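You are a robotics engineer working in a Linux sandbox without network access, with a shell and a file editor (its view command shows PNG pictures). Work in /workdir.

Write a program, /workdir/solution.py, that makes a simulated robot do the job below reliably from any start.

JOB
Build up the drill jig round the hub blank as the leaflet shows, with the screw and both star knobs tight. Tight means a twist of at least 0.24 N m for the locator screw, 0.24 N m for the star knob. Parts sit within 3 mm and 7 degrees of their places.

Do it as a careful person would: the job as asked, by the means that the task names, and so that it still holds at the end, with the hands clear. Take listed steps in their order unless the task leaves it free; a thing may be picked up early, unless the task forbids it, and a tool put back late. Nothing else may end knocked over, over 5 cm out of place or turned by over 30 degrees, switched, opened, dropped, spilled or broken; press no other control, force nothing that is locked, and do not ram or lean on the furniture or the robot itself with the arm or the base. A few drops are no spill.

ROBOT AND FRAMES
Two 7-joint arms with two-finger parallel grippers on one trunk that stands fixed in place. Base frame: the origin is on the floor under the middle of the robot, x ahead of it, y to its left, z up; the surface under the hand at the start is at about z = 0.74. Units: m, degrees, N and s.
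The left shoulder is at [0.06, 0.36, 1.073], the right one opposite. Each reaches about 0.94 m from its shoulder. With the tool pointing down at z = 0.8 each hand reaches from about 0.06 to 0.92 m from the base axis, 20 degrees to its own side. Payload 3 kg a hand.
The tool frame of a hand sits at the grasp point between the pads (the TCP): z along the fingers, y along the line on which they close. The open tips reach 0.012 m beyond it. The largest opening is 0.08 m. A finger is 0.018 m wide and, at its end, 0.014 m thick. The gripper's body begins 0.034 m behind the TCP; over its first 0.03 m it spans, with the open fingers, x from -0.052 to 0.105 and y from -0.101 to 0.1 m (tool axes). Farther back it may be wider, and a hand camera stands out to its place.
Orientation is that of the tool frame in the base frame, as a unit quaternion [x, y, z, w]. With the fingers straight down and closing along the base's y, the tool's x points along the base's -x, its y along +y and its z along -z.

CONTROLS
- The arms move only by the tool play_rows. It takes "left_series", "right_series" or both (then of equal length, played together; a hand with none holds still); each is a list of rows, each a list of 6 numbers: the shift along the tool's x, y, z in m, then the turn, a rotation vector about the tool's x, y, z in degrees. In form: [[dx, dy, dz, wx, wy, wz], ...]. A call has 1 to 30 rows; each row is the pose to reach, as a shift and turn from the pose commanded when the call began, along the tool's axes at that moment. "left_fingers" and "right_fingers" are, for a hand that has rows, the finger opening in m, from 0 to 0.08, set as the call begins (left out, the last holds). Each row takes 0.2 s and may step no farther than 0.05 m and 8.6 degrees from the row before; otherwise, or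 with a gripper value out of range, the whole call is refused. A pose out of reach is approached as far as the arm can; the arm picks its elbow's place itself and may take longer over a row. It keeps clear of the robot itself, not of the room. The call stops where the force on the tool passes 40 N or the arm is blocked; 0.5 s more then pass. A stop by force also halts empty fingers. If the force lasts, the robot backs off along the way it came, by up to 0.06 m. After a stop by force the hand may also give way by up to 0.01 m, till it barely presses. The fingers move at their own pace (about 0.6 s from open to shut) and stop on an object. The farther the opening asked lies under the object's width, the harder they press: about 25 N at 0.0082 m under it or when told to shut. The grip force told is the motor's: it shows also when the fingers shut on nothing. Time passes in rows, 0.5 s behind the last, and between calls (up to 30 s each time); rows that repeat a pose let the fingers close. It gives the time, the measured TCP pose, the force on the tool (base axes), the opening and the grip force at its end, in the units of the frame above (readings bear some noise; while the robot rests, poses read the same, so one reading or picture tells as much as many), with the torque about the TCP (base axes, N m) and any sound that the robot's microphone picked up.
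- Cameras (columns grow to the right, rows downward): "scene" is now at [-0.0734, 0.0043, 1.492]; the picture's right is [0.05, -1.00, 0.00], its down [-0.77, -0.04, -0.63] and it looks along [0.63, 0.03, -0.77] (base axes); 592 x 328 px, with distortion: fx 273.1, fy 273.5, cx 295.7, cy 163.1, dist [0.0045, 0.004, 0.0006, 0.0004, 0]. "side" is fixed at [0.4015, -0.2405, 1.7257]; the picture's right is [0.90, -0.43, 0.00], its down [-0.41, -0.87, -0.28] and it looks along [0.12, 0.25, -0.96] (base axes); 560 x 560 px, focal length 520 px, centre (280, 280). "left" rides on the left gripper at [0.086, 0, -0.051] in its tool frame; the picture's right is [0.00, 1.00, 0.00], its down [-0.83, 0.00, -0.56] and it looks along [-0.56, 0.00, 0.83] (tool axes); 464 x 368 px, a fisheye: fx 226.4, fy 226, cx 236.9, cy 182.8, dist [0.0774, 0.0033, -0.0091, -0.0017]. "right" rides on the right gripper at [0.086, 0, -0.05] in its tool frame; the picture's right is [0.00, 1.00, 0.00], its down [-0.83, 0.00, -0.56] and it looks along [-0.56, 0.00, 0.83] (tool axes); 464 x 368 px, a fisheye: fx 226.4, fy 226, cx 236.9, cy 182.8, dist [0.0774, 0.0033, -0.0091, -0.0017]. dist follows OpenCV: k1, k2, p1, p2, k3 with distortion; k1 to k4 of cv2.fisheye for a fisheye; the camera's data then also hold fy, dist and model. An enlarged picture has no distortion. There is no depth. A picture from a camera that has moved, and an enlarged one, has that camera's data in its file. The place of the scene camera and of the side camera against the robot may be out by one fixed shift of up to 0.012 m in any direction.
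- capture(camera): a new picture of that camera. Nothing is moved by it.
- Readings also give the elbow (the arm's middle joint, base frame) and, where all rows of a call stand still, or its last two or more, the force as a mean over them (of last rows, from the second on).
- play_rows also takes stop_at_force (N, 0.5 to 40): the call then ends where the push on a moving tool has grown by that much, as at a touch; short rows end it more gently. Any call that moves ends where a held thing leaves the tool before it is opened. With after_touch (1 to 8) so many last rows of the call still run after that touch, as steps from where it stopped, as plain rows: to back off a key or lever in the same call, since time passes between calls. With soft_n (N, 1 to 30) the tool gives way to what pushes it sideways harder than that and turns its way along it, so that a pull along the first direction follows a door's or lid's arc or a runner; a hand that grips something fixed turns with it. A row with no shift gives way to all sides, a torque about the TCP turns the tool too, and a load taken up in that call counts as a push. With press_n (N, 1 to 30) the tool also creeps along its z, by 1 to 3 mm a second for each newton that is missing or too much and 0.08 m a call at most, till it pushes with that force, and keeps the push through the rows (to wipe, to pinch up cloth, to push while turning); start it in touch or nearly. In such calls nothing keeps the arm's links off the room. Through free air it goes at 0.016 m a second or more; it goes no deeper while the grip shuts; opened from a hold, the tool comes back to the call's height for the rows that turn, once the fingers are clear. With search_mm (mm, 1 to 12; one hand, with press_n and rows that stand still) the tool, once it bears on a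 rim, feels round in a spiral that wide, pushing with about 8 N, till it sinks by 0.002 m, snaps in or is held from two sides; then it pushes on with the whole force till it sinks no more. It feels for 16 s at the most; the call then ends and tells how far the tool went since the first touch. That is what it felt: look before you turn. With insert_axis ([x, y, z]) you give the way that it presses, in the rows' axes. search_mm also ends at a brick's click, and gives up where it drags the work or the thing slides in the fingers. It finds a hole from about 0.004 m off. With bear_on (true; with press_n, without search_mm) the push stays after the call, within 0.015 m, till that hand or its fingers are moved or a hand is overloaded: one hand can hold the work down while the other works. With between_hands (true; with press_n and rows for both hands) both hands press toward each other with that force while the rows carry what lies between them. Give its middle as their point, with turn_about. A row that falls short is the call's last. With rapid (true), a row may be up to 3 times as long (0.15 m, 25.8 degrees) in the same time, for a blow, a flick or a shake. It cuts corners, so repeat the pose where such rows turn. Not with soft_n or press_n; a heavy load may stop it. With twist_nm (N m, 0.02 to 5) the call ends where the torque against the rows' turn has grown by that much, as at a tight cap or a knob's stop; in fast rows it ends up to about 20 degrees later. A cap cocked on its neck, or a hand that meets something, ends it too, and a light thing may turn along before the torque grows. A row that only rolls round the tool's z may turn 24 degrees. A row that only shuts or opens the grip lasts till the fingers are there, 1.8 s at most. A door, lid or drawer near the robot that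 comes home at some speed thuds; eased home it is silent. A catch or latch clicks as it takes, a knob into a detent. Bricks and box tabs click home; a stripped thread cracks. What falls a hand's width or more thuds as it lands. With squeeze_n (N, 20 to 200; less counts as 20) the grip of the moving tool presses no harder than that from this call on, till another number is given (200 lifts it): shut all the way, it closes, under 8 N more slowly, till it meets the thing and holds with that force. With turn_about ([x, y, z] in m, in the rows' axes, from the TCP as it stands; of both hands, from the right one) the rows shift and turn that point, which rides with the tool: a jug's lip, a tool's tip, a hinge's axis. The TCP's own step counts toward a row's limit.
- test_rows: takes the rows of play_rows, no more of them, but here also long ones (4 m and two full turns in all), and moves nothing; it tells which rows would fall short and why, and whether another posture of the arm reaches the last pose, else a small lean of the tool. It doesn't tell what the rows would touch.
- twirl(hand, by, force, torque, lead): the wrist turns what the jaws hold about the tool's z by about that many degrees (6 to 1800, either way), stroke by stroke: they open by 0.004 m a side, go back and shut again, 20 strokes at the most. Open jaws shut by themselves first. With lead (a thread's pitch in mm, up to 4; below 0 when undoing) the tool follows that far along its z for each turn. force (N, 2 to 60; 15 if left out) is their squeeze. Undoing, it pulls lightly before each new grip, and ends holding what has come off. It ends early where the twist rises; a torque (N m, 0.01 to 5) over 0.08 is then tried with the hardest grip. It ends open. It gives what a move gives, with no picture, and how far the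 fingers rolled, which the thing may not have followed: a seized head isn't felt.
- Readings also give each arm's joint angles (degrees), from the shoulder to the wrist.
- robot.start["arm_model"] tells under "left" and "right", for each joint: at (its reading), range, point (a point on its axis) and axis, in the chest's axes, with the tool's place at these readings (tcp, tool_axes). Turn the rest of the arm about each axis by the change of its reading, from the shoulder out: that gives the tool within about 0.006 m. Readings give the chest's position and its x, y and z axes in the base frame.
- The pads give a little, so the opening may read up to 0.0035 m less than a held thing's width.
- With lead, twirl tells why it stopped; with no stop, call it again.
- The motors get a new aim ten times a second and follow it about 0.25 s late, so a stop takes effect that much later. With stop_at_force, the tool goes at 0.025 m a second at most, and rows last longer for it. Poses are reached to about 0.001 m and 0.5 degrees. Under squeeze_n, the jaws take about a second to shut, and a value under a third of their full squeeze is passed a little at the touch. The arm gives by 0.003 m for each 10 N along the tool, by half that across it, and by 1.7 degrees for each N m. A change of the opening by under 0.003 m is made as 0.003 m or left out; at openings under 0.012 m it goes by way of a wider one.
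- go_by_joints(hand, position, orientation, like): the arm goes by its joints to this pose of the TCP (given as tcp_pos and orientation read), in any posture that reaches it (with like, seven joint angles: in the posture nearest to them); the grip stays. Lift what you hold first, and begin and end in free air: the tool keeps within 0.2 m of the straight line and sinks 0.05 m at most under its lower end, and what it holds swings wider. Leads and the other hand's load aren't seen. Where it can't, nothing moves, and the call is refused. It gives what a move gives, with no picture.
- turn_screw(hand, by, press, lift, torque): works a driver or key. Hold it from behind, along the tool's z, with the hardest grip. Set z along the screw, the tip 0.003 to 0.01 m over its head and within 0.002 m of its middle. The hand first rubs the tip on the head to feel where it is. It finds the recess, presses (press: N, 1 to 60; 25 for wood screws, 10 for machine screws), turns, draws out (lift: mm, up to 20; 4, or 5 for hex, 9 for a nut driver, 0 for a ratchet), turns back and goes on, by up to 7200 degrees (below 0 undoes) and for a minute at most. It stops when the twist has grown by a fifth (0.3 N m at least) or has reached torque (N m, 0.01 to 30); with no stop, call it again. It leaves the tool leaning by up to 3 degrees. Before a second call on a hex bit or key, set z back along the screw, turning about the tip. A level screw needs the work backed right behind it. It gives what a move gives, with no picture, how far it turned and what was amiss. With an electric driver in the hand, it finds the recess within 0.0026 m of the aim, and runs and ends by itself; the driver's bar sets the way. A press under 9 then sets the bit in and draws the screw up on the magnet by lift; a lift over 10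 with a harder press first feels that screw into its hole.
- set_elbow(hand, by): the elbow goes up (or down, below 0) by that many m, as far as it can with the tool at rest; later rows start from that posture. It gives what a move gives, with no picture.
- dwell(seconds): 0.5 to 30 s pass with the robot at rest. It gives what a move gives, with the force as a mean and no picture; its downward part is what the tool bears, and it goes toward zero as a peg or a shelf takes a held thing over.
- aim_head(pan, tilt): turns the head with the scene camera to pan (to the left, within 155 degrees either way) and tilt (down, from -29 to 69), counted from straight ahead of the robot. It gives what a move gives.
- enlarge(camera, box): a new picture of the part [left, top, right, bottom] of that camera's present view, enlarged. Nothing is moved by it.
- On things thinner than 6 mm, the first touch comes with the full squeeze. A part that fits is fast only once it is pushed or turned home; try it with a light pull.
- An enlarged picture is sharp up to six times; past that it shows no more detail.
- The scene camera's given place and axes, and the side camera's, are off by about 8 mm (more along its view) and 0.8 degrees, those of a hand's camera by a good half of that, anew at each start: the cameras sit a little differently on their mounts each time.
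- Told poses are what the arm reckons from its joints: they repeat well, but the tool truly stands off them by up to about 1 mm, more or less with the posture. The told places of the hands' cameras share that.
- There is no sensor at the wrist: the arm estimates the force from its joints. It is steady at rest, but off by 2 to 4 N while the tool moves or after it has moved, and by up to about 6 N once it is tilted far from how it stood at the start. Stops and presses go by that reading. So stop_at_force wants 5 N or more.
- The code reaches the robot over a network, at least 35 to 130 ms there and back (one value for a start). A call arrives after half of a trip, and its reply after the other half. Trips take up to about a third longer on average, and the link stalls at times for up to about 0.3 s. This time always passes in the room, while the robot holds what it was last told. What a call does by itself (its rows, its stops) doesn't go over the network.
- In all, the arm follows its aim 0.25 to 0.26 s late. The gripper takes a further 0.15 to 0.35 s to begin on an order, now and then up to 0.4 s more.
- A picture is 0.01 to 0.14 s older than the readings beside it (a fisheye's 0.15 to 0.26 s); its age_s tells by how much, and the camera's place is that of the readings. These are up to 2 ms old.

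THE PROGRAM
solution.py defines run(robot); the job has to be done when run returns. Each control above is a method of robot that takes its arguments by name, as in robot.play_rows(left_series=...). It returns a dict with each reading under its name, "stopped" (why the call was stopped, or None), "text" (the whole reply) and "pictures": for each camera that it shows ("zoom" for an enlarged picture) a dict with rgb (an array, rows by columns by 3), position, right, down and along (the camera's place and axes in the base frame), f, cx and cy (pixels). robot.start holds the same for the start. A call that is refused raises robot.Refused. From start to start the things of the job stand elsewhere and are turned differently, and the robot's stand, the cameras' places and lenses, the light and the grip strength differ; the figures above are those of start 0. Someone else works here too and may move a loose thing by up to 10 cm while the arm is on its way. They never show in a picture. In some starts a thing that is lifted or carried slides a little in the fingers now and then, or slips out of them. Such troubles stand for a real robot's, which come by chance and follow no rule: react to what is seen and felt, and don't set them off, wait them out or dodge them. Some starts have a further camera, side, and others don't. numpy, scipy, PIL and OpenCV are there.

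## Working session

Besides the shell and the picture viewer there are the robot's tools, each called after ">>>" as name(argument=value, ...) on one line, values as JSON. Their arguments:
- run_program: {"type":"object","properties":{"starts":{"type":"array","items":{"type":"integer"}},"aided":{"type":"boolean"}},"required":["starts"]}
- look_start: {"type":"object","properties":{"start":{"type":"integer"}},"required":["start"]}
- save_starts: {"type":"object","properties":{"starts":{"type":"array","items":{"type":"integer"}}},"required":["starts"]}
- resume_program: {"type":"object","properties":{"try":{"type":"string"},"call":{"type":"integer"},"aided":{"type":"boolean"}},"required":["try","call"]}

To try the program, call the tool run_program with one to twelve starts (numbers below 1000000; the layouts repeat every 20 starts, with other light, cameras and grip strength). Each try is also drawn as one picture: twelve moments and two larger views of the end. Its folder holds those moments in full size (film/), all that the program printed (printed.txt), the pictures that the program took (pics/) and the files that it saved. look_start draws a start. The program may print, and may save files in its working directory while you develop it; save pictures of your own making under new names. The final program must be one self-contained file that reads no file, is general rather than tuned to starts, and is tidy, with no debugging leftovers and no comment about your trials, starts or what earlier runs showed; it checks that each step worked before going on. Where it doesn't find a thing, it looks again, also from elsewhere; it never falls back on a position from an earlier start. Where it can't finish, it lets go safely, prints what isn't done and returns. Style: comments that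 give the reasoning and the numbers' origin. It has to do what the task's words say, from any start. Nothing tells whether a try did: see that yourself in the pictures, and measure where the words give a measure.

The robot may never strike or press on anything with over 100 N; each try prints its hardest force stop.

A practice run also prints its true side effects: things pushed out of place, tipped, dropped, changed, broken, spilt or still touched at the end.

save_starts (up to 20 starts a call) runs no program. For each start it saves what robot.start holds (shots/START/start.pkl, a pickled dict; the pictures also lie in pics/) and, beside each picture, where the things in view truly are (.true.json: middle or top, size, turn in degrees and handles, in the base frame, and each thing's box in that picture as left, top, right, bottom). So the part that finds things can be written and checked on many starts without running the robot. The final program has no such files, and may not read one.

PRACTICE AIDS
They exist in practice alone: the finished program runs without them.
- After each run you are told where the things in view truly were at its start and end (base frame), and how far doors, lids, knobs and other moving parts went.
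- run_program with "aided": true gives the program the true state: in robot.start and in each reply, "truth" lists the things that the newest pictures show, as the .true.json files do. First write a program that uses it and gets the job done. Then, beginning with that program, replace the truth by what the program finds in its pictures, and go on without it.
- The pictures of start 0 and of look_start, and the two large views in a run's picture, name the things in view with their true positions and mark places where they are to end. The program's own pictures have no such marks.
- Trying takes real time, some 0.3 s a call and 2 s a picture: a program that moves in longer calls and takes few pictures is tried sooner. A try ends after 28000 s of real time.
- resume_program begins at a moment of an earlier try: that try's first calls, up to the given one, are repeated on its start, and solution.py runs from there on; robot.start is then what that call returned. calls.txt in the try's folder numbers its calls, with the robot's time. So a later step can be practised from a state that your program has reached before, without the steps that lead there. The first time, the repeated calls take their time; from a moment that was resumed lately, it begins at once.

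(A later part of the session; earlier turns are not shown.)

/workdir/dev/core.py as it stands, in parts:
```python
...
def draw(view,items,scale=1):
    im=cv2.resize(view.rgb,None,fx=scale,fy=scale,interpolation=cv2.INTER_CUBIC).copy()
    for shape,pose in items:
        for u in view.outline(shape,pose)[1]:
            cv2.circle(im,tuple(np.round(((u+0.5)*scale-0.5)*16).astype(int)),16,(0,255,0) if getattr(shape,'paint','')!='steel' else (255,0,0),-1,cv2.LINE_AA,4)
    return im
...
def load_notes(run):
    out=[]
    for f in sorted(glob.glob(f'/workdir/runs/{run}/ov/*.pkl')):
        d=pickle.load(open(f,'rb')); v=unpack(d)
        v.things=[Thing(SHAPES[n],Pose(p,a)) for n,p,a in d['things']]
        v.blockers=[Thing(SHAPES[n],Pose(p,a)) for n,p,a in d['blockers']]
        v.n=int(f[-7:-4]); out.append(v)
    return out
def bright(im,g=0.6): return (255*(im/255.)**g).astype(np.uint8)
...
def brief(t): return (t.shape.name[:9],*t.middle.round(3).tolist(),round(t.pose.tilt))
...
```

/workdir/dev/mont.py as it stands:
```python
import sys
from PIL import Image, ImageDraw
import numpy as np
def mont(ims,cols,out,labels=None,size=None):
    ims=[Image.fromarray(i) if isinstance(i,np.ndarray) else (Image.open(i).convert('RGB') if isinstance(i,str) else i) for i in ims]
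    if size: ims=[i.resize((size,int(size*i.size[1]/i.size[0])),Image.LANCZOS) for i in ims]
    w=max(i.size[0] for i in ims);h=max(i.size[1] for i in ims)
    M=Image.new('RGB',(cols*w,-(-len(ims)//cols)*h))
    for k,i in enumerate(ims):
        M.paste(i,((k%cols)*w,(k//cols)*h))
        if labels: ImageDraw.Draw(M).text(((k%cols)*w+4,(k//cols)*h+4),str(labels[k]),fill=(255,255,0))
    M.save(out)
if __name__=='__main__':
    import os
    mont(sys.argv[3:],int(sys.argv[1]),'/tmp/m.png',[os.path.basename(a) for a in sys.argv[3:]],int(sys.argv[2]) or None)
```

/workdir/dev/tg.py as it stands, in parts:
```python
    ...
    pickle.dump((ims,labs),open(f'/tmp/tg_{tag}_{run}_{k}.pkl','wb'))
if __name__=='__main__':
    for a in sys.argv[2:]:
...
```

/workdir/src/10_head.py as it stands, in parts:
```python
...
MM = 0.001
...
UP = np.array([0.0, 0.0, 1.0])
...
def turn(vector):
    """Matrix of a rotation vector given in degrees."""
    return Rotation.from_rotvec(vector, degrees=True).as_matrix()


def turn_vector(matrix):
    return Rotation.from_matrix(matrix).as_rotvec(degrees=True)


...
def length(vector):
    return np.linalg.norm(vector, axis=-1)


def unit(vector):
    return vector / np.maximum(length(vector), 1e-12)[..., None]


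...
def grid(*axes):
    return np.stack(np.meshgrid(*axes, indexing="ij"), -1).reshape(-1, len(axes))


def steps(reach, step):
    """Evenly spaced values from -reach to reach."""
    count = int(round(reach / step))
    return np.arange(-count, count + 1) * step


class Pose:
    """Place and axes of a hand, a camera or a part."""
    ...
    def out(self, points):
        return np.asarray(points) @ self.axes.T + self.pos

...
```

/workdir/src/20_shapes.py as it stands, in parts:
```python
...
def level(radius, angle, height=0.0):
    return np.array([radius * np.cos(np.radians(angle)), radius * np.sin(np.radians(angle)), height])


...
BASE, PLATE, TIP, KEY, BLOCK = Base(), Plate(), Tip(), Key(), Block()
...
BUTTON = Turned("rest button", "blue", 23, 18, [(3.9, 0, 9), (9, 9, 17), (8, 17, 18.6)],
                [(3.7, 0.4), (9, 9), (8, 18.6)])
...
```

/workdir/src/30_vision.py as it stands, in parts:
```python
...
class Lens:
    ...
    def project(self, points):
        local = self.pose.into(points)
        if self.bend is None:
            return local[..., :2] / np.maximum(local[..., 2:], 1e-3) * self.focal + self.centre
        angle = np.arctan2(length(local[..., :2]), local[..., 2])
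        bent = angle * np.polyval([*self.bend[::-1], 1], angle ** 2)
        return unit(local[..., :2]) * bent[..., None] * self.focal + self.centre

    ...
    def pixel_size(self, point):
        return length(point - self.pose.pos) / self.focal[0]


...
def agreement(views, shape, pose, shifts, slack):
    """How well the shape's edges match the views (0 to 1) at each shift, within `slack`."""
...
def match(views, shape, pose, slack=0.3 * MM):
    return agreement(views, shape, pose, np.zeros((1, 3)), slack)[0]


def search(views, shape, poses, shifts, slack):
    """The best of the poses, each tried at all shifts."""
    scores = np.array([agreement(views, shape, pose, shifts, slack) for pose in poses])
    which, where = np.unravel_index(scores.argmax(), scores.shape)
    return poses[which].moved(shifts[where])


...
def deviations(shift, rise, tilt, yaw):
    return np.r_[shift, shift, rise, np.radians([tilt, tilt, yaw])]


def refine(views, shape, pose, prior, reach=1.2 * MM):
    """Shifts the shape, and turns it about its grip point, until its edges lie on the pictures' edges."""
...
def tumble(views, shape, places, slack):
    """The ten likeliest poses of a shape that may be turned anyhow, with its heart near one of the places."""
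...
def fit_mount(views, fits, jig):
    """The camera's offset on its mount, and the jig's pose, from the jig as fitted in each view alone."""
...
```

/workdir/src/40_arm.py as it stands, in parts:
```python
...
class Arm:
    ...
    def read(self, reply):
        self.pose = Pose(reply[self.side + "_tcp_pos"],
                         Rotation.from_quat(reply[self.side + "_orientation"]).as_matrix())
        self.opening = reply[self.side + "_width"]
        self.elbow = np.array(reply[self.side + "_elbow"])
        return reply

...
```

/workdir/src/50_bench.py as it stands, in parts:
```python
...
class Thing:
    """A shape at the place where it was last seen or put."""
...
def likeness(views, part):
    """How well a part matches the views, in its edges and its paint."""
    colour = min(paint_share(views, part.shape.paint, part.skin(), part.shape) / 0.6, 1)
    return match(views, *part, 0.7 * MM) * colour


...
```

View /tmp/m.png

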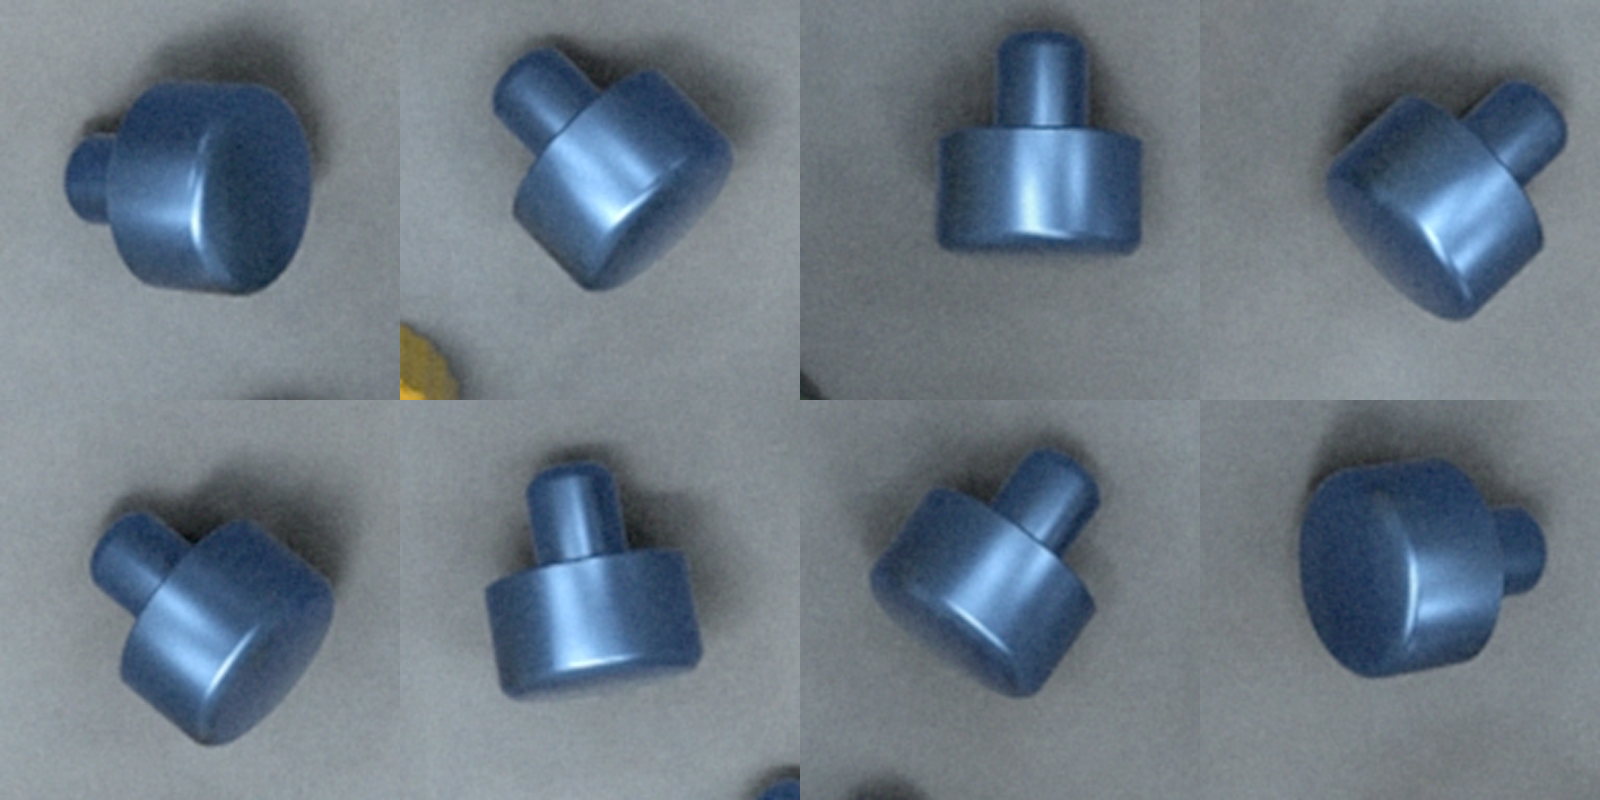

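```bash
cd /workdir && cat > /tmp/a.py <<'EOF'
exec(open('/workdir/dev/core.py').read())
N=load_notes('021_start602')
ims=[]
for n,c in ((165,[0.596,-0.122,0.748]),(179,[0.566,-0.145,0.748])):
    V=N[n:n+4]; shape=BUTTON
    best=[]
    for az in range(0,360,15):
        axes=turn(level(57,az)); pose=Pose(np.array(c)-axes@UP*shape.height/2,axes)
        pose=search(V,shape,[pose],grid(*[steps(4*MM,1*MM)]*3),1*MM)
        pose=refine(V,shape,pose,deviations(3*MM,3*MM,6,6))
        best.append((match(V,shape,pose,0.7*MM),pose))
    m,pose=max(best,key=lambda x:x[0]); t=Thing(shape,pose)
    print(m,likeness(V,t),brief(t),[round(match([v],shape,pose,0.7*MM),2) for v in V], match(V,shape,pose,1.5*MM))
    g=V[0].things[0]; print('guess',brief(g),match(V,*g,1.5*MM),match(V,*g,0.7*MM), g.pose.out(shape.heart)-pose.out(shape.heart))
    for p in tumble(V,shape,g.pose.out(shape.heart)+grid(*[steps(6*MM,3*MM)]*3),1.5*MM): print('   ',brief(Thing(shape,p)),round(match(V,shape,p,0.7*MM),2))
    for v in V:
        cc=v.project(t.middle).round().astype(int); h=v.size[0]//6
        im=draw(v,[t],3)[3*(cc[1]-h):3*(cc[1]+h),3*(cc[0]-h):3*(cc[0]+h)]
        ims.append(cv2.resize(bright(im,0.7),(400,400),interpolation=cv2.INTER_CUBIC))
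cv2.imwrite('/tmp/m.png',np.vstack([np.hstack(ims[:4]),np.hstack(ims[4:])])[...,::-1])
EOF
OMP_NUM_THREADS=1 python3 /tmp/a.py
```

```text
0.31393426300694427 0.31393426300694427 ('rest butt', 0.597, -0.122, 0.745, 58) [np.float64(0.49), np.float64(0.41), np.float64(0.26), np.float64(0.11)] 0.35179865941574007
guess ('rest butt', 0.599, -0.12, 0.75, 30) 0.3723982689358133 0.23906423624545053 [ 0.0005 -0.0001  0.0053]
    ('rest butt', 0.597, -0.121, 0.746, 168) 0.34
    ('rest butt', 0.598, -0.12, 0.742, 28) 0.4
    ('rest butt', 0.597, -0.123, 0.741, 14) 0.37
    ('rest butt', 0.597, -0.123, 0.741, 18) 0.38
    ('rest butt', 0.599, -0.121, 0.741, 29) 0.38
    ('rest butt', 0.597, -0.121, 0.746, 168) 0.35
    ('rest butt', 0.597, -0.121, 0.742, 26) 0.37
    ('rest butt', 0.597, -0.122, 0.741, 16) 0.39
    ('rest butt', 0.598, -0.121, 0.74, 23) 0.38
    ('rest butt', 0.595, -0.121, 0.745, 175) 0.32
0.3302298201753777 0.3302298201753777 ('rest butt', 0.57, -0.141, 0.744, 56) [np.float64(0.32), np.float64(0.26), np.float64(0.29), np.float64(0.44)] 0.40411866025813936
guess ('rest butt', 0.567, -0.142, 0.75, 16) 0.20525600522158888 0.11466980995593429 [-0.0018  0.0004  0.0066]
    ('rest butt', 0.567, -0.142, 0.744, 164) 0.35
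    ('rest butt', 0.569, -0.141, 0.742, 37) 0.38
    ('rest butt', 0.567, -0.144, 0.742, 13) 0.36
    ('rest butt', 0.567, -0.144, 0.743, 13) 0.36
    ('rest butt', 0.567, -0.142, 0.743, 16) 0.35
    ('rest butt', 0.569, -0.142, 0.744, 41) 0.37
    ('rest butt', 0.568, -0.142, 0.744, 38) 0.36
    ('rest butt', 0.567, -0.144, 0.742, 13) 0.36
    ('rest butt', 0.567, -0.142, 0.743, 15) 0.35
    ('rest butt', 0.567, -0.142, 0.743, 16) 0.35
```

View /tmp/m.png

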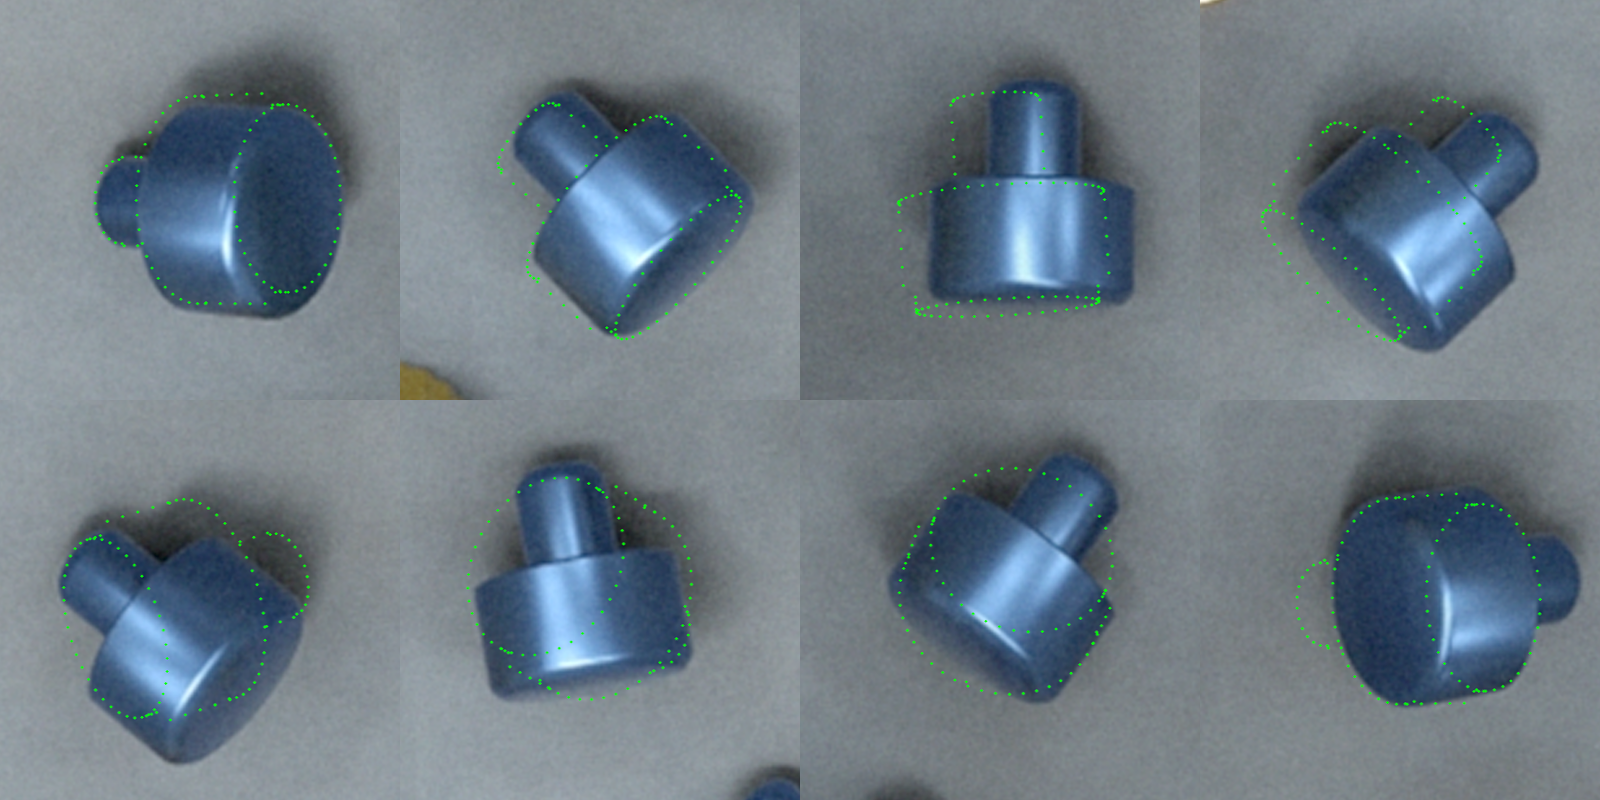

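```bash
cd /workdir && cat > /tmp/ex.py <<'EOF'
exec(open('/workdir/dev/core.py').read())
import re,ast
def examinations(run):
    """(views, guess brief, result brief, score, truths)"""
    N=load_notes(run); N={v.n:v for v in N}; L=open(f'/workdir/runs/{run}/log.txt').read().replace('np.float64','').split('\n'); out=[]
    for i,l in enumerate(L):
        m=re.match(r"\s+examined guess (\(.*?\)) -> (\(.*?\)) ([-\d.]+) \d+s; truth (.*)",l)
        if m:
            n=int(re.match(r'\s+\[(\d+)\]',L[i+1]).group(1))
            out.append((n,[N[n+k] for k in range(4)],ast.literal_eval(m.group(1)),ast.literal_eval(m.group(2)),float(m.group(3)),ast.literal_eval(m.group(4))))
    return out
if __name__=='__main__':
    for run in sys.argv[1:]:
        for n,V,g,r,s,T in examinations(run):
            t=min(T,key=lambda t:length(np.subtract(t['centre'],r[1:4])[:2]),default=None)
            d=length(np.subtract(t['centre'],r[1:4])[:2]) if t else 9
            print(run,n,V[0].side,g,r[1:],s,(t['centre'],t['tilt']) if d<0.025 else '')
EOF
OMP_NUM_THREADS=1 python3 /tmp/ex.py 021_start602 021_start607 021_start611 021_start614 | grep -vE "\) 0.0[0-9]* $"
```

```text
021_start602 16 right ('centre lo', 0.685, -0.041, 0.77, 0) (0.687, -0.044, 0.764, 29) 0.12 
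021_start602 20 left ('centre lo', 0.412, 0.074, 0.768, 6) (0.411, 0.075, 0.769, 19) 0.21 
021_start602 24 left ('centre lo', 0.748, 0.124, 0.755, 10) (0.753, 0.129, 0.756, 155) 0.73 
021_start602 30 right ('centre lo', 0.777, -0.115, 0.755, 0) (0.778, -0.115, 0.754, 5) 0.37 ([0.778, -0.115, 0.753], 0)
021_start602 38 right ('centre lo', 0.778, -0.115, 0.754, 4) (0.778, -0.115, 0.753, 0) 0.33 ([0.778, -0.115, 0.753], 0)
021_start602 42 left ('centre lo', 0.413, 0.072, 0.77, 12) (0.412, 0.073, 0.769, 10) 0.24 
021_start602 46 left ('centre lo', 0.419, 0.001, 0.767, 5) (0.415, 0.001, 0.77, 20) 0.17 
021_start602 50 right ('centre lo', 0.778, -0.116, 0.754, 4) (0.777, -0.115, 0.753, 0) 0.3 ([0.778, -0.115, 0.753], 0)
021_start602 54 left ('centre lo', 0.746, 0.126, 0.756, 6) (0.747, 0.125, 0.757, 89) 0.21 
021_start602 86 right ('hex key', 0.483, -0.22, 0.806, 19) (0.478, -0.223, 0.798, 10) 0.55 
021_start602 93 right ('hex key', 0.597, -0.011, 0.796, 180) (0.597, -0.009, 0.795, 179) 0.6 
021_start602 165 right ('rest butt', 0.598, -0.121, 0.745, 0) (0.599, -0.12, 0.75, 30) 0.39 ([0.596, -0.122, 0.748], 57)
021_start602 169 right ('rest butt', 0.599, -0.12, 0.735, 5) (0.597, -0.123, 0.75, 15) 0.41 ([0.596, -0.122, 0.748], 57)
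021_start602 173 right ('rest butt', 0.481, -0.163, 0.75, 3) (0.48, -0.162, 0.75, 0) 0.62 ([0.481, -0.162, 0.749], 0)
021_start602 179 right ('rest butt', 0.569, -0.143, 0.74, 21) (0.567, -0.142, 0.75, 16) 0.4 ([0.566, -0.145, 0.748], 57)
021_start602 183 right ('rest butt', 0.596, -0.118, 0.74, 6) (0.596, -0.122, 0.75, 16) 0.39 ([0.596, -0.122, 0.748], 57)
021_start602 203 right ('rest butt', 0.568, -0.143, 0.746, 25) (0.569, -0.141, 0.75, 37) 0.39 ([0.566, -0.145, 0.748], 57)
021_start602 207 right ('rest butt', 0.596, -0.118, 0.74, 6) (0.597, -0.122, 0.75, 16) 0.4 ([0.596, -0.122, 0.748], 57)
021_start602 228 right ('rest butt', 0.568, -0.142, 0.741, 30) (0.566, -0.143, 0.75, 16) 0.38 ([0.566, -0.145, 0.748], 57)
021_start602 232 right ('rest butt', 0.599, -0.12, 0.746, 22) (0.596, -0.123, 0.75, 18) 0.4 ([0.596, -0.122, 0.748], 57)
021_start602 257 right ('rest butt', 0.57, -0.145, 0.741, 22) (0.568, -0.143, 0.75, 19) 0.39 ([0.566, -0.145, 0.748], 57)
021_start602 261 right ('rest butt', 0.568, -0.143, 0.747, 163) (0.567, -0.142, 0.75, 14) 0.42 ([0.566, -0.145, 0.748], 57)
021_start602 298 right ('rest butt', 0.666, -0.01, 0.761, 0) (0.667, -0.012, 0.766, 66) 0.47 ([0.666, -0.013, 0.767], 72)
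021_start602 302 right ('rest butt', 0.666, -0.013, 0.763, 19) (0.667, -0.012, 0.766, 70) 0.46 ([0.666, -0.013, 0.767], 72)
021_start602 306 right ('rest butt', 0.594, -0.122, 0.747, 22) (0.597, -0.123, 0.751, 18) 0.42 ([0.596, -0.122, 0.748], 57)
021_start602 332 right ('rest butt', 0.455, -0.391, 0.749, 65) (0.46, -0.384, 0.751, 34) 0.31 ([0.456, -0.385, 0.749], 90)
021_start602 336 right ('rest butt', 0.595, -0.121, 0.751, 169) (0.597, -0.12, 0.751, 23) 0.39 ([0.596, -0.122, 0.748], 57)
021_start602 340 right ('rest butt', 0.457, -0.382, 0.741, 24) (0.462, -0.381, 0.751, 37) 0.32 ([0.456, -0.385, 0.749], 90)
021_start602 362 right ('rest butt', 0.599, -0.119, 0.748, 32) (0.597, -0.123, 0.751, 19) 0.4 ([0.596, -0.122, 0.748], 57)
021_start602 366 right ('rest butt', 0.457, -0.383, 0.741, 17) (0.455, -0.384, 0.751, 34) 0.31 ([0.456, -0.385, 0.749], 90)
021_start607 20 left ('centre lo', 0.535, 0.009, 0.769, 0) (0.537, 0.013, 0.763, 151) 0.26 
021_start607 24 left ('centre lo', 0.633, 0.064, 0.752, 1) (0.633, 0.064, 0.752, 0) 0.44 ([0.632, 0.065, 0.753], 0)
021_start607 28 left ('centre lo', 0.633, 0.064, 0.752, 1) (0.633, 0.064, 0.752, 0) 0.48 ([0.632, 0.065, 0.753], 0)
021_start607 32 right ('centre lo', 0.704, -0.048, 0.755, 133) (0.708, -0.041, 0.753, 106) 0.25 
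021_start607 36 right ('centre lo', 0.698, -0.303, 0.773, 87) (0.708, -0.3, 0.777, 109) 0.15 
021_start607 40 right ('centre lo', 0.701, -0.473, 0.755, 140) (0.703, -0.481, 0.757, 106) 0.19 
021_start607 51 left ('centre lo', 0.535, 0.009, 0.769, 0) (0.546, 0.012, 0.772, 0) 0.3 ([0.545, 0.012, 0.773], 0)
021_start607 55 left ('centre lo', 0.546, 0.012, 0.771, 3) (0.546, 0.012, 0.772, 0) 0.66 ([0.545, 0.012, 0.773], 0)
021_start607 76 left ('locator s', 0.535, 0.009, 0.77, 0) (0.538, 0.012, 0.762, 5) 0.24 
021_start607 80 left ('locator s', 0.537, 0.036, 0.78, 1) (0.537, 0.037, 0.781, 0) 0.62 ([0.536, 0.037, 0.781], 0)
021_start607 98 right ('hex key', 0.311, -0.19, 0.8, 7) (0.319, -0.199, 0.797, 8) 0.57 
021_start607 105 right ('hex key', 0.425, -0.123, 0.75, 83) (0.423, -0.123, 0.758, 91) 0.67 
021_start607 144 left ('rest butt', 0.342, 0.031, 0.739, 9) (0.342, 0.032, 0.749, 178) 0.8 ([0.342, 0.033, 0.749], 180)
021_start607 179 left ('rest butt', 0.395, 0.013, 0.739, 32) (0.392, 0.013, 0.748, 22) 0.38 ([0.394, 0.013, 0.749], 90)
021_start607 208 left ('rest butt', 0.392, 0.013, 0.747, 168) (0.392, 0.012, 0.748, 26) 0.37 ([0.394, 0.013, 0.749], 90)
021_start607 233 left ('rest butt', 0.391, 0.014, 0.745, 0) (0.395, 0.012, 0.748, 91) 0.55 ([0.394, 0.013, 0.749], 90)
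021_start607 237 left ('rest butt', 0.394, 0.013, 0.74, 3) (0.395, 0.012, 0.748, 89) 0.52 ([0.394, 0.013, 0.749], 90)
021_start607 309 right ('spacer sl', 0.534, -0.062, 0.78, 0) (0.528, -0.07, 0.786, 44) 0.29 ([0.517, -0.079, 0.781], 0)
021_start607 313 right ('spacer sl', 0.518, -0.078, 0.78, 6) (0.517, -0.08, 0.781, 0) 0.73 ([0.517, -0.079, 0.781], 0)
021_start607 338 left ('bush plat', 0.456, 0.06, 0.777, 24) (0.456, 0.06, 0.778, 25) 0.93 ([0.455, 0.061, 0.778], 24)
021_start611 20 left ('centre lo', 0.635, 0.01, 0.77, 0) (0.636, 0.014, 0.765, 150) 0.17 
021_start611 24 left ('centre lo', 0.814, 0.06, 0.757, 134) (0.817, 0.056, 0.756, 137) 0.26 
021_start611 28 right ('centre lo', 0.614, -0.281, 0.767, 5) (0.612, -0.275, 0.767, 32) 0.13 
021_start611 32 right ('centre lo', 0.796, -0.033, 0.759, 128) (0.802, -0.036, 0.755, 114) 0.21 
021_start611 36 right ('centre lo', 0.796, -0.474, 0.756, 140) (0.803, -0.479, 0.755, 105) 0.22 
021_start611 40 left ('centre lo', 0.488, 0.011, 0.752, 9) (0.486, 0.013, 0.753, 0) 0.36 ([0.486, 0.013, 0.753], 0)
021_start611 44 left ('centre lo', 0.663, 0.192, 0.758, 166) (0.669, 0.195, 0.755, 12) 0.34 
021_start611 55 left ('centre lo', 0.566, 0.013, 0.755, 4) (0.566, 0.013, 0.756, 0) 0.49 ([0.566, 0.013, 0.754], 180)
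021_start611 59 left ('centre lo', 0.664, 0.192, 0.758, 169) (0.67, 0.199, 0.756, 20) 0.77 
021_start611 64 left ('centre lo', 0.565, 0.013, 0.755, 0) (0.566, 0.014, 0.755, 0) 0.4 ([0.566, 0.013, 0.754], 180)
021_start611 68 left ('centre lo', 0.566, 0.013, 0.755, 3) (0.566, 0.014, 0.755, 180) 0.4 ([0.566, 0.013, 0.754], 180)
021_start611 72 right ('centre lo', 0.642, -0.067, 0.762, 97) (0.644, -0.065, 0.757, 113) 0.27 
021_start611 76 right ('centre lo', 0.797, -0.466, 0.754, 147) (0.803, -0.464, 0.754, 105) 0.21 
021_start611 80 left ('centre lo', 0.812, 0.056, 0.757, 136) (0.818, 0.061, 0.754, 111) 0.27 
021_start611 84 left ('centre lo', 0.806, 0.042, 0.76, 123) (0.808, 0.038, 0.759, 62) 0.24 
021_start611 88 right ('centre lo', 0.456, -0.25, 0.779, 114) (0.45, -0.249, 0.781, 95) 0.3 
021_start611 94 left ('centre lo', 0.566, 0.012, 0.755, 9) (0.566, 0.013, 0.755, 180) 0.4 ([0.566, 0.013, 0.754], 180)
021_start611 98 right ('centre lo', 0.795, -0.473, 0.756, 141) (0.803, -0.479, 0.756, 106) 0.2 
021_start611 102 left ('centre lo', 0.811, 0.055, 0.758, 138) (0.814, 0.063, 0.757, 107) 0.27 
021_start611 106 right ('centre lo', 0.796, -0.034, 0.757, 128) (0.804, -0.037, 0.754, 106) 0.21 
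021_start611 114 left ('centre lo', 0.663, 0.192, 0.759, 167) (0.665, 0.195, 0.755, 95) 0.62 
021_start611 119 left ('centre lo', 0.565, 0.013, 0.755, 0) (0.566, 0.014, 0.755, 0) 0.37 ([0.566, 0.013, 0.754], 180)
021_start611 123 left ('centre lo', 0.565, 0.013, 0.756, 1) (0.566, 0.013, 0.754, 180) 0.39 ([0.566, 0.013, 0.754], 180)
021_start611 127 left ('centre lo', 0.57, 0.013, 0.755, 17) (0.566, 0.013, 0.754, 180) 0.37 ([0.566, 0.013, 0.754], 180)
021_start611 139 left ('centre lo', 0.813, 0.062, 0.759, 132) (0.817, 0.055, 0.756, 133) 0.26 
021_start611 143 right ('centre lo', 0.593, -0.065, 0.761, 71) (0.589, -0.067, 0.76, 103) 0.31 
021_start611 218 right ('rest butt', 0.482, -0.077, 0.743, 0) (0.484, -0.076, 0.749, 9) 0.68 ([0.484, -0.077, 0.749], 180)
021_start611 239 right ('rest butt', 0.485, -0.076, 0.745, 0) (0.486, -0.076, 0.749, 6) 0.69 ([0.486, -0.077, 0.749], 180)
021_start611 260 right ('rest butt', 0.617, -0.021, 0.76, 0) (0.622, -0.021, 0.769, 177) 0.74 ([0.622, -0.021, 0.77], 180)
021_start611 284 left ('hub blank', 0.635, 0.01, 0.783, 0) (0.639, 0.012, 0.773, 25) 0.17 
021_start611 288 left ('hub blank', 0.705, 0.101, 0.769, 20) (0.705, 0.101, 0.769, 20) 0.67 ([0.706, 0.101, 0.769], 20)
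021_start611 326 right ('spacer sl', 0.622, -0.057, 0.765, 73) (0.631, -0.057, 0.757, 70) 0.24 
021_start611 330 left ('spacer sl', 0.669, 0.036, 0.754, 73) (0.669, 0.036, 0.753, 96) 0.41 
021_start611 334 right ('spacer sl', 0.62, -0.06, 0.756, 73) (0.618, -0.068, 0.759, 91) 0.24 
021_start611 338 right ('spacer sl', 0.752, -0.049, 0.774, 52) (0.747, -0.045, 0.763, 23) 0.28 ([0.74, -0.045, 0.761], 0)
021_start611 342 left ('spacer sl', 0.546, 0.224, 0.771, 92) (0.557, 0.216, 0.766, 106) 0.3 
021_start611 346 left ('spacer sl', 0.592, 0.076, 0.757, 108) (0.591, 0.077, 0.759, 109) 0.38 
021_start611 350 right ('spacer sl', 0.456, -0.257, 0.778, 105) (0.457, -0.258, 0.78, 110) 0.36 
021_start611 355 left ('spacer sl', 0.662, 0.007, 0.768, 74) (0.659, 0.012, 0.773, 100) 0.59 
021_start611 360 right ('spacer sl', 0.591, -0.054, 0.771, 70) (0.596, -0.069, 0.762, 103) 0.3 
021_start611 364 left ('spacer sl', 0.55, 0.226, 0.763, 81) (0.558, 0.233, 0.763, 105) 0.31 
021_start611 368 right ('spacer sl', 0.619, -0.052, 0.778, 69) (0.614, -0.069, 0.782, 60) 0.18 
021_start611 372 right ('spacer sl', 0.457, -0.257, 0.78, 112) (0.457, -0.257, 0.779, 111) 0.37 
021_start611 376 right ('spacer sl', 0.457, -0.257, 0.78, 112) (0.457, -0.257, 0.779, 112) 0.36 
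021_start611 380 left ('spacer sl', 0.55, 0.226, 0.763, 81) (0.558, 0.232, 0.762, 103) 0.33 
021_start611 384 left ('spacer sl', 0.591, 0.076, 0.758, 112) (0.591, 0.077, 0.76, 114) 0.35 
021_start611 389 right ('spacer sl', 0.619, -0.059, 0.756, 70) (0.622, -0.059, 0.75, 90) 0.23 
021_start611 397 right ('spacer sl', 0.654, -0.007, 0.773, 100) (0.646, -0.01, 0.77, 115) 0.68 
021_start611 402 right ('spacer sl', 0.652, -0.007, 0.781, 61) (0.647, -0.0, 0.775, 35) 0.64 
021_start611 407 left ('spacer sl', 0.669, 0.037, 0.754, 70) (0.669, 0.036, 0.751, 92) 0.41 
021_start611 411 right ('spacer sl', 0.591, -0.058, 0.761, 74) (0.592, -0.057, 0.757, 111) 0.33 
021_start611 415 right ('spacer sl', 0.622, -0.054, 0.776, 74) (0.623, -0.058, 0.765, 86) 0.17 
021_start611 419 left ('spacer sl', 0.547, 0.224, 0.77, 92) (0.547, 0.225, 0.767, 107) 0.34 
021_start611 423 right ('spacer sl', 0.753, -0.047, 0.773, 49) (0.744, -0.045, 0.762, 12) 0.36 ([0.74, -0.045, 0.761], 0)
021_start611 427 left ('spacer sl', 0.661, 0.045, 0.775, 70) (0.657, 0.039, 0.782, 68) 0.22 
021_start611 431 left ('spacer sl', 0.591, 0.077, 0.757, 109) (0.592, 0.077, 0.759, 111) 0.3 
021_start611 436 left ('spacer sl', 0.656, 0.004, 0.779, 55) (0.649, -0.002, 0.776, 42) 0.58 
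```

```bash
cd /workdir && cat > /tmp/a.py <<'EOF'
exec(open('/tmp/ex.py').read().split("if __name__")[0])
for run,ns in (('021_start602',(30,38,173,93,298)),('021_start607',(24,55,80,144,233,313,338)),('021_start611',(40,260,288))):
    for n,V,g,r,s,T in examinations(run):
        if n in ns:
            t=V[0].things[0]; out=[]
            for v in V:
                ray=unit(t.middle-v.pose.pos); right=unit(np.cross(v.pose.axes[:,1],ray)); down=np.cross(ray,right)
                S=grid(steps(4*MM,0.25*MM),steps(4*MM,0.25*MM)); sc=agreement([v],*t,S@np.array([right,down]),0.5*MM)
                out.append(f'{(S[sc.argmax()]/MM).round(1)} {sc.max():.2f}')
            print(run,n,V[0].side,t.shape.name,s,*out,sep='  ')
EOF
OMP_NUM_THREADS=1 python3 /tmp/a.py; grep -n "calibrate fit" runs/021_start602/log.txt | cut -c1-120
```

```text
021_start602  30  right  centre locator  0.37  [0.5 0.2] 0.54  [ 0.2 -0.8] 0.58  [ 1.  -1.5] 0.58  [ 1.8 -1.2] 0.70
021_start602  38  right  centre locator  0.33  [1.2 0.5] 0.63  [1.5 0. ] 0.63  [ 1.2 -0.2] 0.56  [2. 0.] 0.67
021_start602  93  right  hex key  0.6  [0.2 2.2] 0.75  [-0.2  0.5] 0.75  [ 0.2 -1.5] 0.74  [ 0.5 -2. ] 0.69
021_start602  173  right  rest button  0.62  [2. 1.] 0.86  [0.8 1. ] 0.86  [0. 0.] 0.78  [ 0.5 -1. ] 0.85
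021_start602  298  right  rest button  0.47  [0. 0.] 0.71  [ 0.5 -0.5] 0.66  [ 1.8 -1. ] 0.56  [2.2 0. ] 0.38
021_start607  24  left  centre locator  0.44  [ 0.2 -0.5] 0.62  [0. 0.] 0.60  [0.5 0.5] 0.62  [0.5 0.5] 0.69
021_start607  55  left  centre locator  0.66  [ 0.2 -0.2] 0.73  [0.2 0. ] 0.74  [0.  0.5] 0.79  [0.2 0.2] 0.75
021_start607  80  left  locator screw  0.62  [ 0.  -0.2] 0.78  [ 0.2 -0.2] 0.81  [0.  0.2] 0.80  [0. 0.] 0.79
021_start607  144  left  rest button  0.8  [ 0.  -0.5] 0.78  [ 0.2 -0.2] 0.81  [0. 0.] 0.82  [ 0.2 -0.2] 0.79
021_start607  233  left  rest button  0.55  [0.2 0. ] 0.53  [0.2 0. ] 0.63  [0. 0.] 0.56  [0.2 0. ] 0.59
021_start607  313  right  spacer sleeve  0.73  [-0.5  0.2] 0.75  [ 0.  -0.2] 0.59  [ 0.  -0.2] 0.70  [-0.2  0. ] 0.87
021_start607  338  left  bush plate  0.93  [ 0.  -0.8] 0.91  [ 0.2 -0.8] 0.94  [ 0.2 -0.8] 0.94  [ 0.  -0.8] 0.92
021_start611  40  left  centre locator  0.36  [0.2 0. ] 0.61  [ 0.  -0.2] 0.63  [0. 0.] 0.69  [ 0.  -0.2] 0.72
021_start611  260  right  rest button  0.74  [-0.5  0.2] 0.77  [0. 0.] 0.73  [ 0.  -0.2] 0.76  [-0.2 -0.2] 0.81
021_start611  288  left  hub blank  0.67  [0.2 0. ] 0.62  [0. 0.] 0.68  [0.  0.2] 0.70  [0.2 0. ] 0.73
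8:   [4] calibrate fit 0.88 [([0.682, -0.0361, 0.7381], np.float64(0.1))]
9:   [5] calibrate fit 0.89 [([0.6805, -0.0416, 0.7383], np.float64(0.2))]
10:   [6] calibrate fit 0.90 [([0.6868, -0.0444, 0.7382], np.float64(0.1))]
11:   [7] calibrate fit 0.83 [([0.682, -0.0428, 0.7369], np.float64(0.3))]
12:   [8] calibrate fit 0.93 [([0.6817, -0.0441, 0.7405], np.float64(-0.0))]
13:   [9] calibrate fit 0.82 [([0.6813, -0.0395, 0.7389], np.float64(0.2))]
15:   [10] calibrate fit 0.83 [([0.6915, -0.0347, 0.7376], np.float64(-0.6))]
16:   [11] calibrate fit 0.82 [([0.6919, -0.0462, 0.7377], np.float64(-0.7))]
17:   [12] calibrate fit 0.91 [([0.6794, -0.0473, 0.7378], np.float64(-0.6))]
18:   [13] calibrate fit 0.87 [([0.6881, -0.0489, 0.7405], np.float64(-0.7))]
19:   [14] calibrate fit 0.90 [([0.6869, -0.0479, 0.7354], np.float64(-0.7))]
20:   [15] calibrate fit 0.80 [([0.6936, -0.0423, 0.7381], np.float64(-0.7))]
```

```bash
cd /workdir && cat > /tmp/a.py <<'EOF'
exec(open('/workdir/dev/core.py').read())
for run in sys.argv[1:]:
    N=load_notes(run); C=[v for v in N if v.tag=='calibrate']
    for k in (0,6):
        V=C[k:k+6]; fits=[v.things[0].pose for v in V]
        mount,base,err=fit_mount(V,fits,fits[0])
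        print(run,V[0].side,'mount',(mount.pos/MM).round(1),turn_vector(mount.axes).round(2),'base',base.pos,round(base.yaw,2),round(base.tilt,2),'err',round(err/MM,2))
        out=[]
        for v in V:
            t=Thing(BASE,base); ray=unit(base.pos+UP*0.02-v.pose.pos); right=unit(np.cross(v.pose.axes[:,1],ray)); down=np.cross(ray,right)
            S=grid(steps(3*MM,0.25*MM),steps(3*MM,0.25*MM)); sc=agreement([v],*t,S@np.array([right,down]),0.5*MM)
            out.append(f'{(S[sc.argmax()]/MM).round(1)} {sc.max():.2f}')
        print('     ',*out)
EOF
OMP_NUM_THREADS=1 python3 /tmp/a.py 021_start602 021_start607 021_start611 021_start614 020_start501 020_start508 020_start513 020_start519 019_start404 019_start406
```

```text
021_start602 right mount [-3.5  6.9  1.1] [0.76 0.16 0.21] base [ 0.6849 -0.0401  0.7405] 0.03 0.21 err 0.28
      [0.  0.2] 0.84 [-0.5  0.5] 0.84 [-0.2  0. ] 0.89 [-0.2  0.2] 0.77 [ 0.  -0.2] 0.88 [-0.5  0.2] 0.78
021_start602 left mount [-3.5 -5.1 -5.5] [ 0.24  0.31 -0.61] base [ 0.6849 -0.0405  0.7393] 0.02 0.19 err 0.11
      [0.2 0.2] 0.83 [0.2 0. ] 0.81 [0.2 0. ] 0.90 [ 0.  -0.2] 0.86 [0. 0.] 0.91 [0.2 0. ] 0.79
021_start607 right mount [ 0.1  1.  -7.9] [ 0.2  -0.36 -0.06] base [0.5347 0.0093 0.7393] -0.33 0.16 err 0.16
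      [0.  0.2] 0.85 [ 0.2 -0.2] 0.84 [ 0.  -0.2] 0.88 [-0.2  0. ] 0.81 [0.  0.2] 0.94 [0. 0.] 0.79
021_start607 left mount [-2.3 -0.4  4.7] [ 0.11  0.09 -0.22] base [0.5354 0.0094 0.7381] 0.12 0.01 err 0.16
      [0. 0.] 0.88 [0. 0.] 0.86 [0. 0.] 0.94 [ 0.2 -0.2] 0.87 [0. 0.] 0.95 [ 0.2 -0.2] 0.80
021_start611 right mount [-3.5  1.9  1.4] [ 0.17 -0.36  0.51] base [0.6344 0.0103 0.7394] -0.27 0.16 err 0.13
      [0.2 0.2] 0.82 [-0.2 -0.2] 0.84 [-0.2  0. ] 0.90 [0. 0.] 0.73 [0.  0.2] 0.93 [ 0.  -0.2] 0.78
021_start611 left mount [-2.2 -2.1  6.4] [-0.64 -0.07 -0.23] base [0.6345 0.01   0.7393] 0.14 0.28 err 0.22
      [0. 0.] 0.83 [-0.2  0. ] 0.87 [0.  0.2] 0.89 [ 0.5 -0.2] 0.88 [0. 0.] 0.93 [ 0.  -0.2] 0.81
021_start614 right mount [-5.   2.7 -0.2] [ 0.   -0.1  -0.25] base [ 0.5355 -0.0405  0.7396] -0.39 0.01 err 0.07
      [0.2 0. ] 0.84 [0. 0.] 0.88 [0.2 0. ] 0.92 [0. 0.] 0.86 [0.  0.2] 0.91 [ 0.  -0.2] 0.79
021_start614 left mount [0.3 1.5 6.6] [0.06 0.32 0.54] base [ 0.5363 -0.0409  0.7401] -0.25 0.28 err 0.08
      [0.  0.2] 0.82 [0.2 0. ] 0.88 [0. 0.] 0.90 [0. 0.] 0.87 [0. 0.] 0.93 [0. 0.] 0.81
020_start501 right mount [-1.5 -2.2  4.5] [0.17 0.12 0.15] base [0.6843 0.0104 0.7395] -0.06 0.27 err 0.16
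      [0.  0.2] 0.86 [ 0.  -0.5] 0.89 [0. 0.] 0.90 [0. 0.] 0.83 [0.  0.2] 0.91 [0. 0.] 0.82
020_start501 left mount [-2.9 -1.1 14. ] [0.09 0.5  0.08] base [0.6855 0.0101 0.7398] 0.15 0.4 err 0.89
      [ 0.  -0.2] 0.84 [0.  0.2] 0.83 [0.2 0. ] 0.90 [0.2 0. ] 0.87 [0.2 0.2] 0.90 [0. 0.] 0.80
020_start508 right mount [ 3.2  3.5 -3.8] [ 0.25 -0.01 -0.03] base [ 0.5353 -0.04    0.7401] -0.01 0.14 err 0.13
      [0.2 0.2] 0.85 [ 0.  -0.2] 0.82 [-0.2  0.2] 0.88 [0.2 0. ] 0.81 [0. 0.] 0.91 [0. 0.] 0.80
020_start508 left mount [ 2.  -2.5 -8.2] [-0.6   0.43 -0.08] base [ 0.5361 -0.0396  0.7399] -0.03 0.16 err 0.12
      [0. 0.] 0.84 [0.  0.2] 0.83 [0.  0.2] 0.86 [ 0.  -0.2] 0.89 [-0.2  0. ] 0.90 [0.2 0. ] 0.82
020_start513 right mount [ 3.2 -0.3  0.3] [ 0.49 -0.46  0.41] base [0.5341 0.0607 0.7387] 0.04 0.75 err 1.06
      [0. 1.] 0.69 [0.  0.8] 0.69 [0.  0.2] 0.67 [0.  0.8] 0.71 [-0.2  0.2] 0.80 [-0.2  0. ] 0.72
020_start513 right mount [ 4.1 -3.4  0.7] [-0.16 -0.7   0.07] base [0.534  0.0602 0.7395] 0.15 0.15 err 0.15
      [0.  0.2] 0.84 [ 0.  -0.2] 0.86 [ 0.  -0.2] 0.87 [0. 0.] 0.80 [0.  0.2] 0.90 [ 0.  -0.2] 0.78
020_start519 right mount [ 3.2  2.1 -3.1] [-0.04 -0.1  -0.31] base [0.6344 0.0586 0.7393] 0.03 0.23 err 0.14
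      [0.2 0. ] 0.85 [-0.5 -0.2] 0.84 [0. 0.] 0.90 [0.2 0. ] 0.81 [0.  0.2] 0.92 [0. 0.] 0.77
020_start519 left mount [ 1.6 -5.2 -1.4] [ 0.27  0.66 -0.46] base [0.6354 0.0596 0.7401] 0.15 0.03 err 0.1
      [0.2 0.2] 0.80 [0. 0.] 0.86 [0. 0.] 0.88 [0.  0.2] 0.87 [0.  0.2] 0.93 [0. 0.] 0.78
019_start404 right mount [0.5 1.8 3.2] [-0.23 -0.14  0.38] base [ 0.5346 -0.0897  0.7403] -0.57 0.15 err 0.3
      [0. 0.] 0.84 [-0.2 -0.2] 0.86 [ 0.  -0.2] 0.88 [-0.2  0. ] 0.77 [0.  0.5] 0.91 [-0.5 -0.2] 0.76
019_start404 left mount [ 3.3 -2.6 -3.5] [ 0.34  0.26 -0.22] base [ 0.5347 -0.0899  0.7399] -0.1 0.2 err 0.14
      [0.  0.2] 0.85 [ 0.2 -0.2] 0.84 [-0.2 -0.2] 0.89 [-0.2  0. ] 0.88 [0.  0.2] 0.92 [0. 0.] 0.81
019_start406 right mount [-3.3  0.2 -3.5] [-0.78 -0.22  0.25] base [0.6341 0.0586 0.7405] 0.24 0.32 err 0.18
      [0. 0.] 0.80 [0. 0.] 0.80 [0. 0.] 0.87 [0.2 0. ] 0.80 [0.2 0. ] 0.85 [ 0.  -0.2] 0.77
019_start406 left mount [4.7 8.6 6.2] [0.51 0.48 0.22] base [0.6348 0.0597 0.7402] 0.03 0.28 err 0.14
      [0.2 0.2] 0.86 [ 0.  -0.2] 0.89 [ 0.  -0.2] 0.89 [0. 0.] 0.89 [0.2 0. ] 0.94 [0.2 0.2] 0.79
```

```bash
cd /workdir && cat > /tmp/z.py <<'EOF'
exec(open('/workdir/dev/core.py').read())
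def zoom(v,t,over=True,mm=None):
    cc=v.project(t.middle).round().astype(int); h=int((mm or 1.6*length(t.shape.skin-UP*t.shape.height/2).max())/v.pixel_size(t.middle))
    im=draw(v,[t] if over else [],3); im=np.pad(im,((3*h,3*h),(3*h,3*h),(0,0)))[3*cc[1]:3*(cc[1]+2*h),3*cc[0]:3*(cc[0]+2*h)]
    return cv2.resize(bright(im,0.7),(330,330),interpolation=cv2.INTER_AREA)
if __name__=='__main__':
    rows=[]
    for a in sys.argv[1:]:
        run,n,*o=a.split(':'); N={v.n:v for v in load_notes(run)}
        rows.append(np.hstack([zoom(N[int(n)+k],N[int(n)].things[0],not o) for k in range(4)]))
    cv2.imwrite('/tmp/m.png',np.vstack(rows)[...,::-1])
EOF
OMP_NUM_THREADS=1 python3 /tmp/z.py 021_start611:218 021_start611:68:n 021_start611:40:n 021_start607:233
```

```text
(no output)
```

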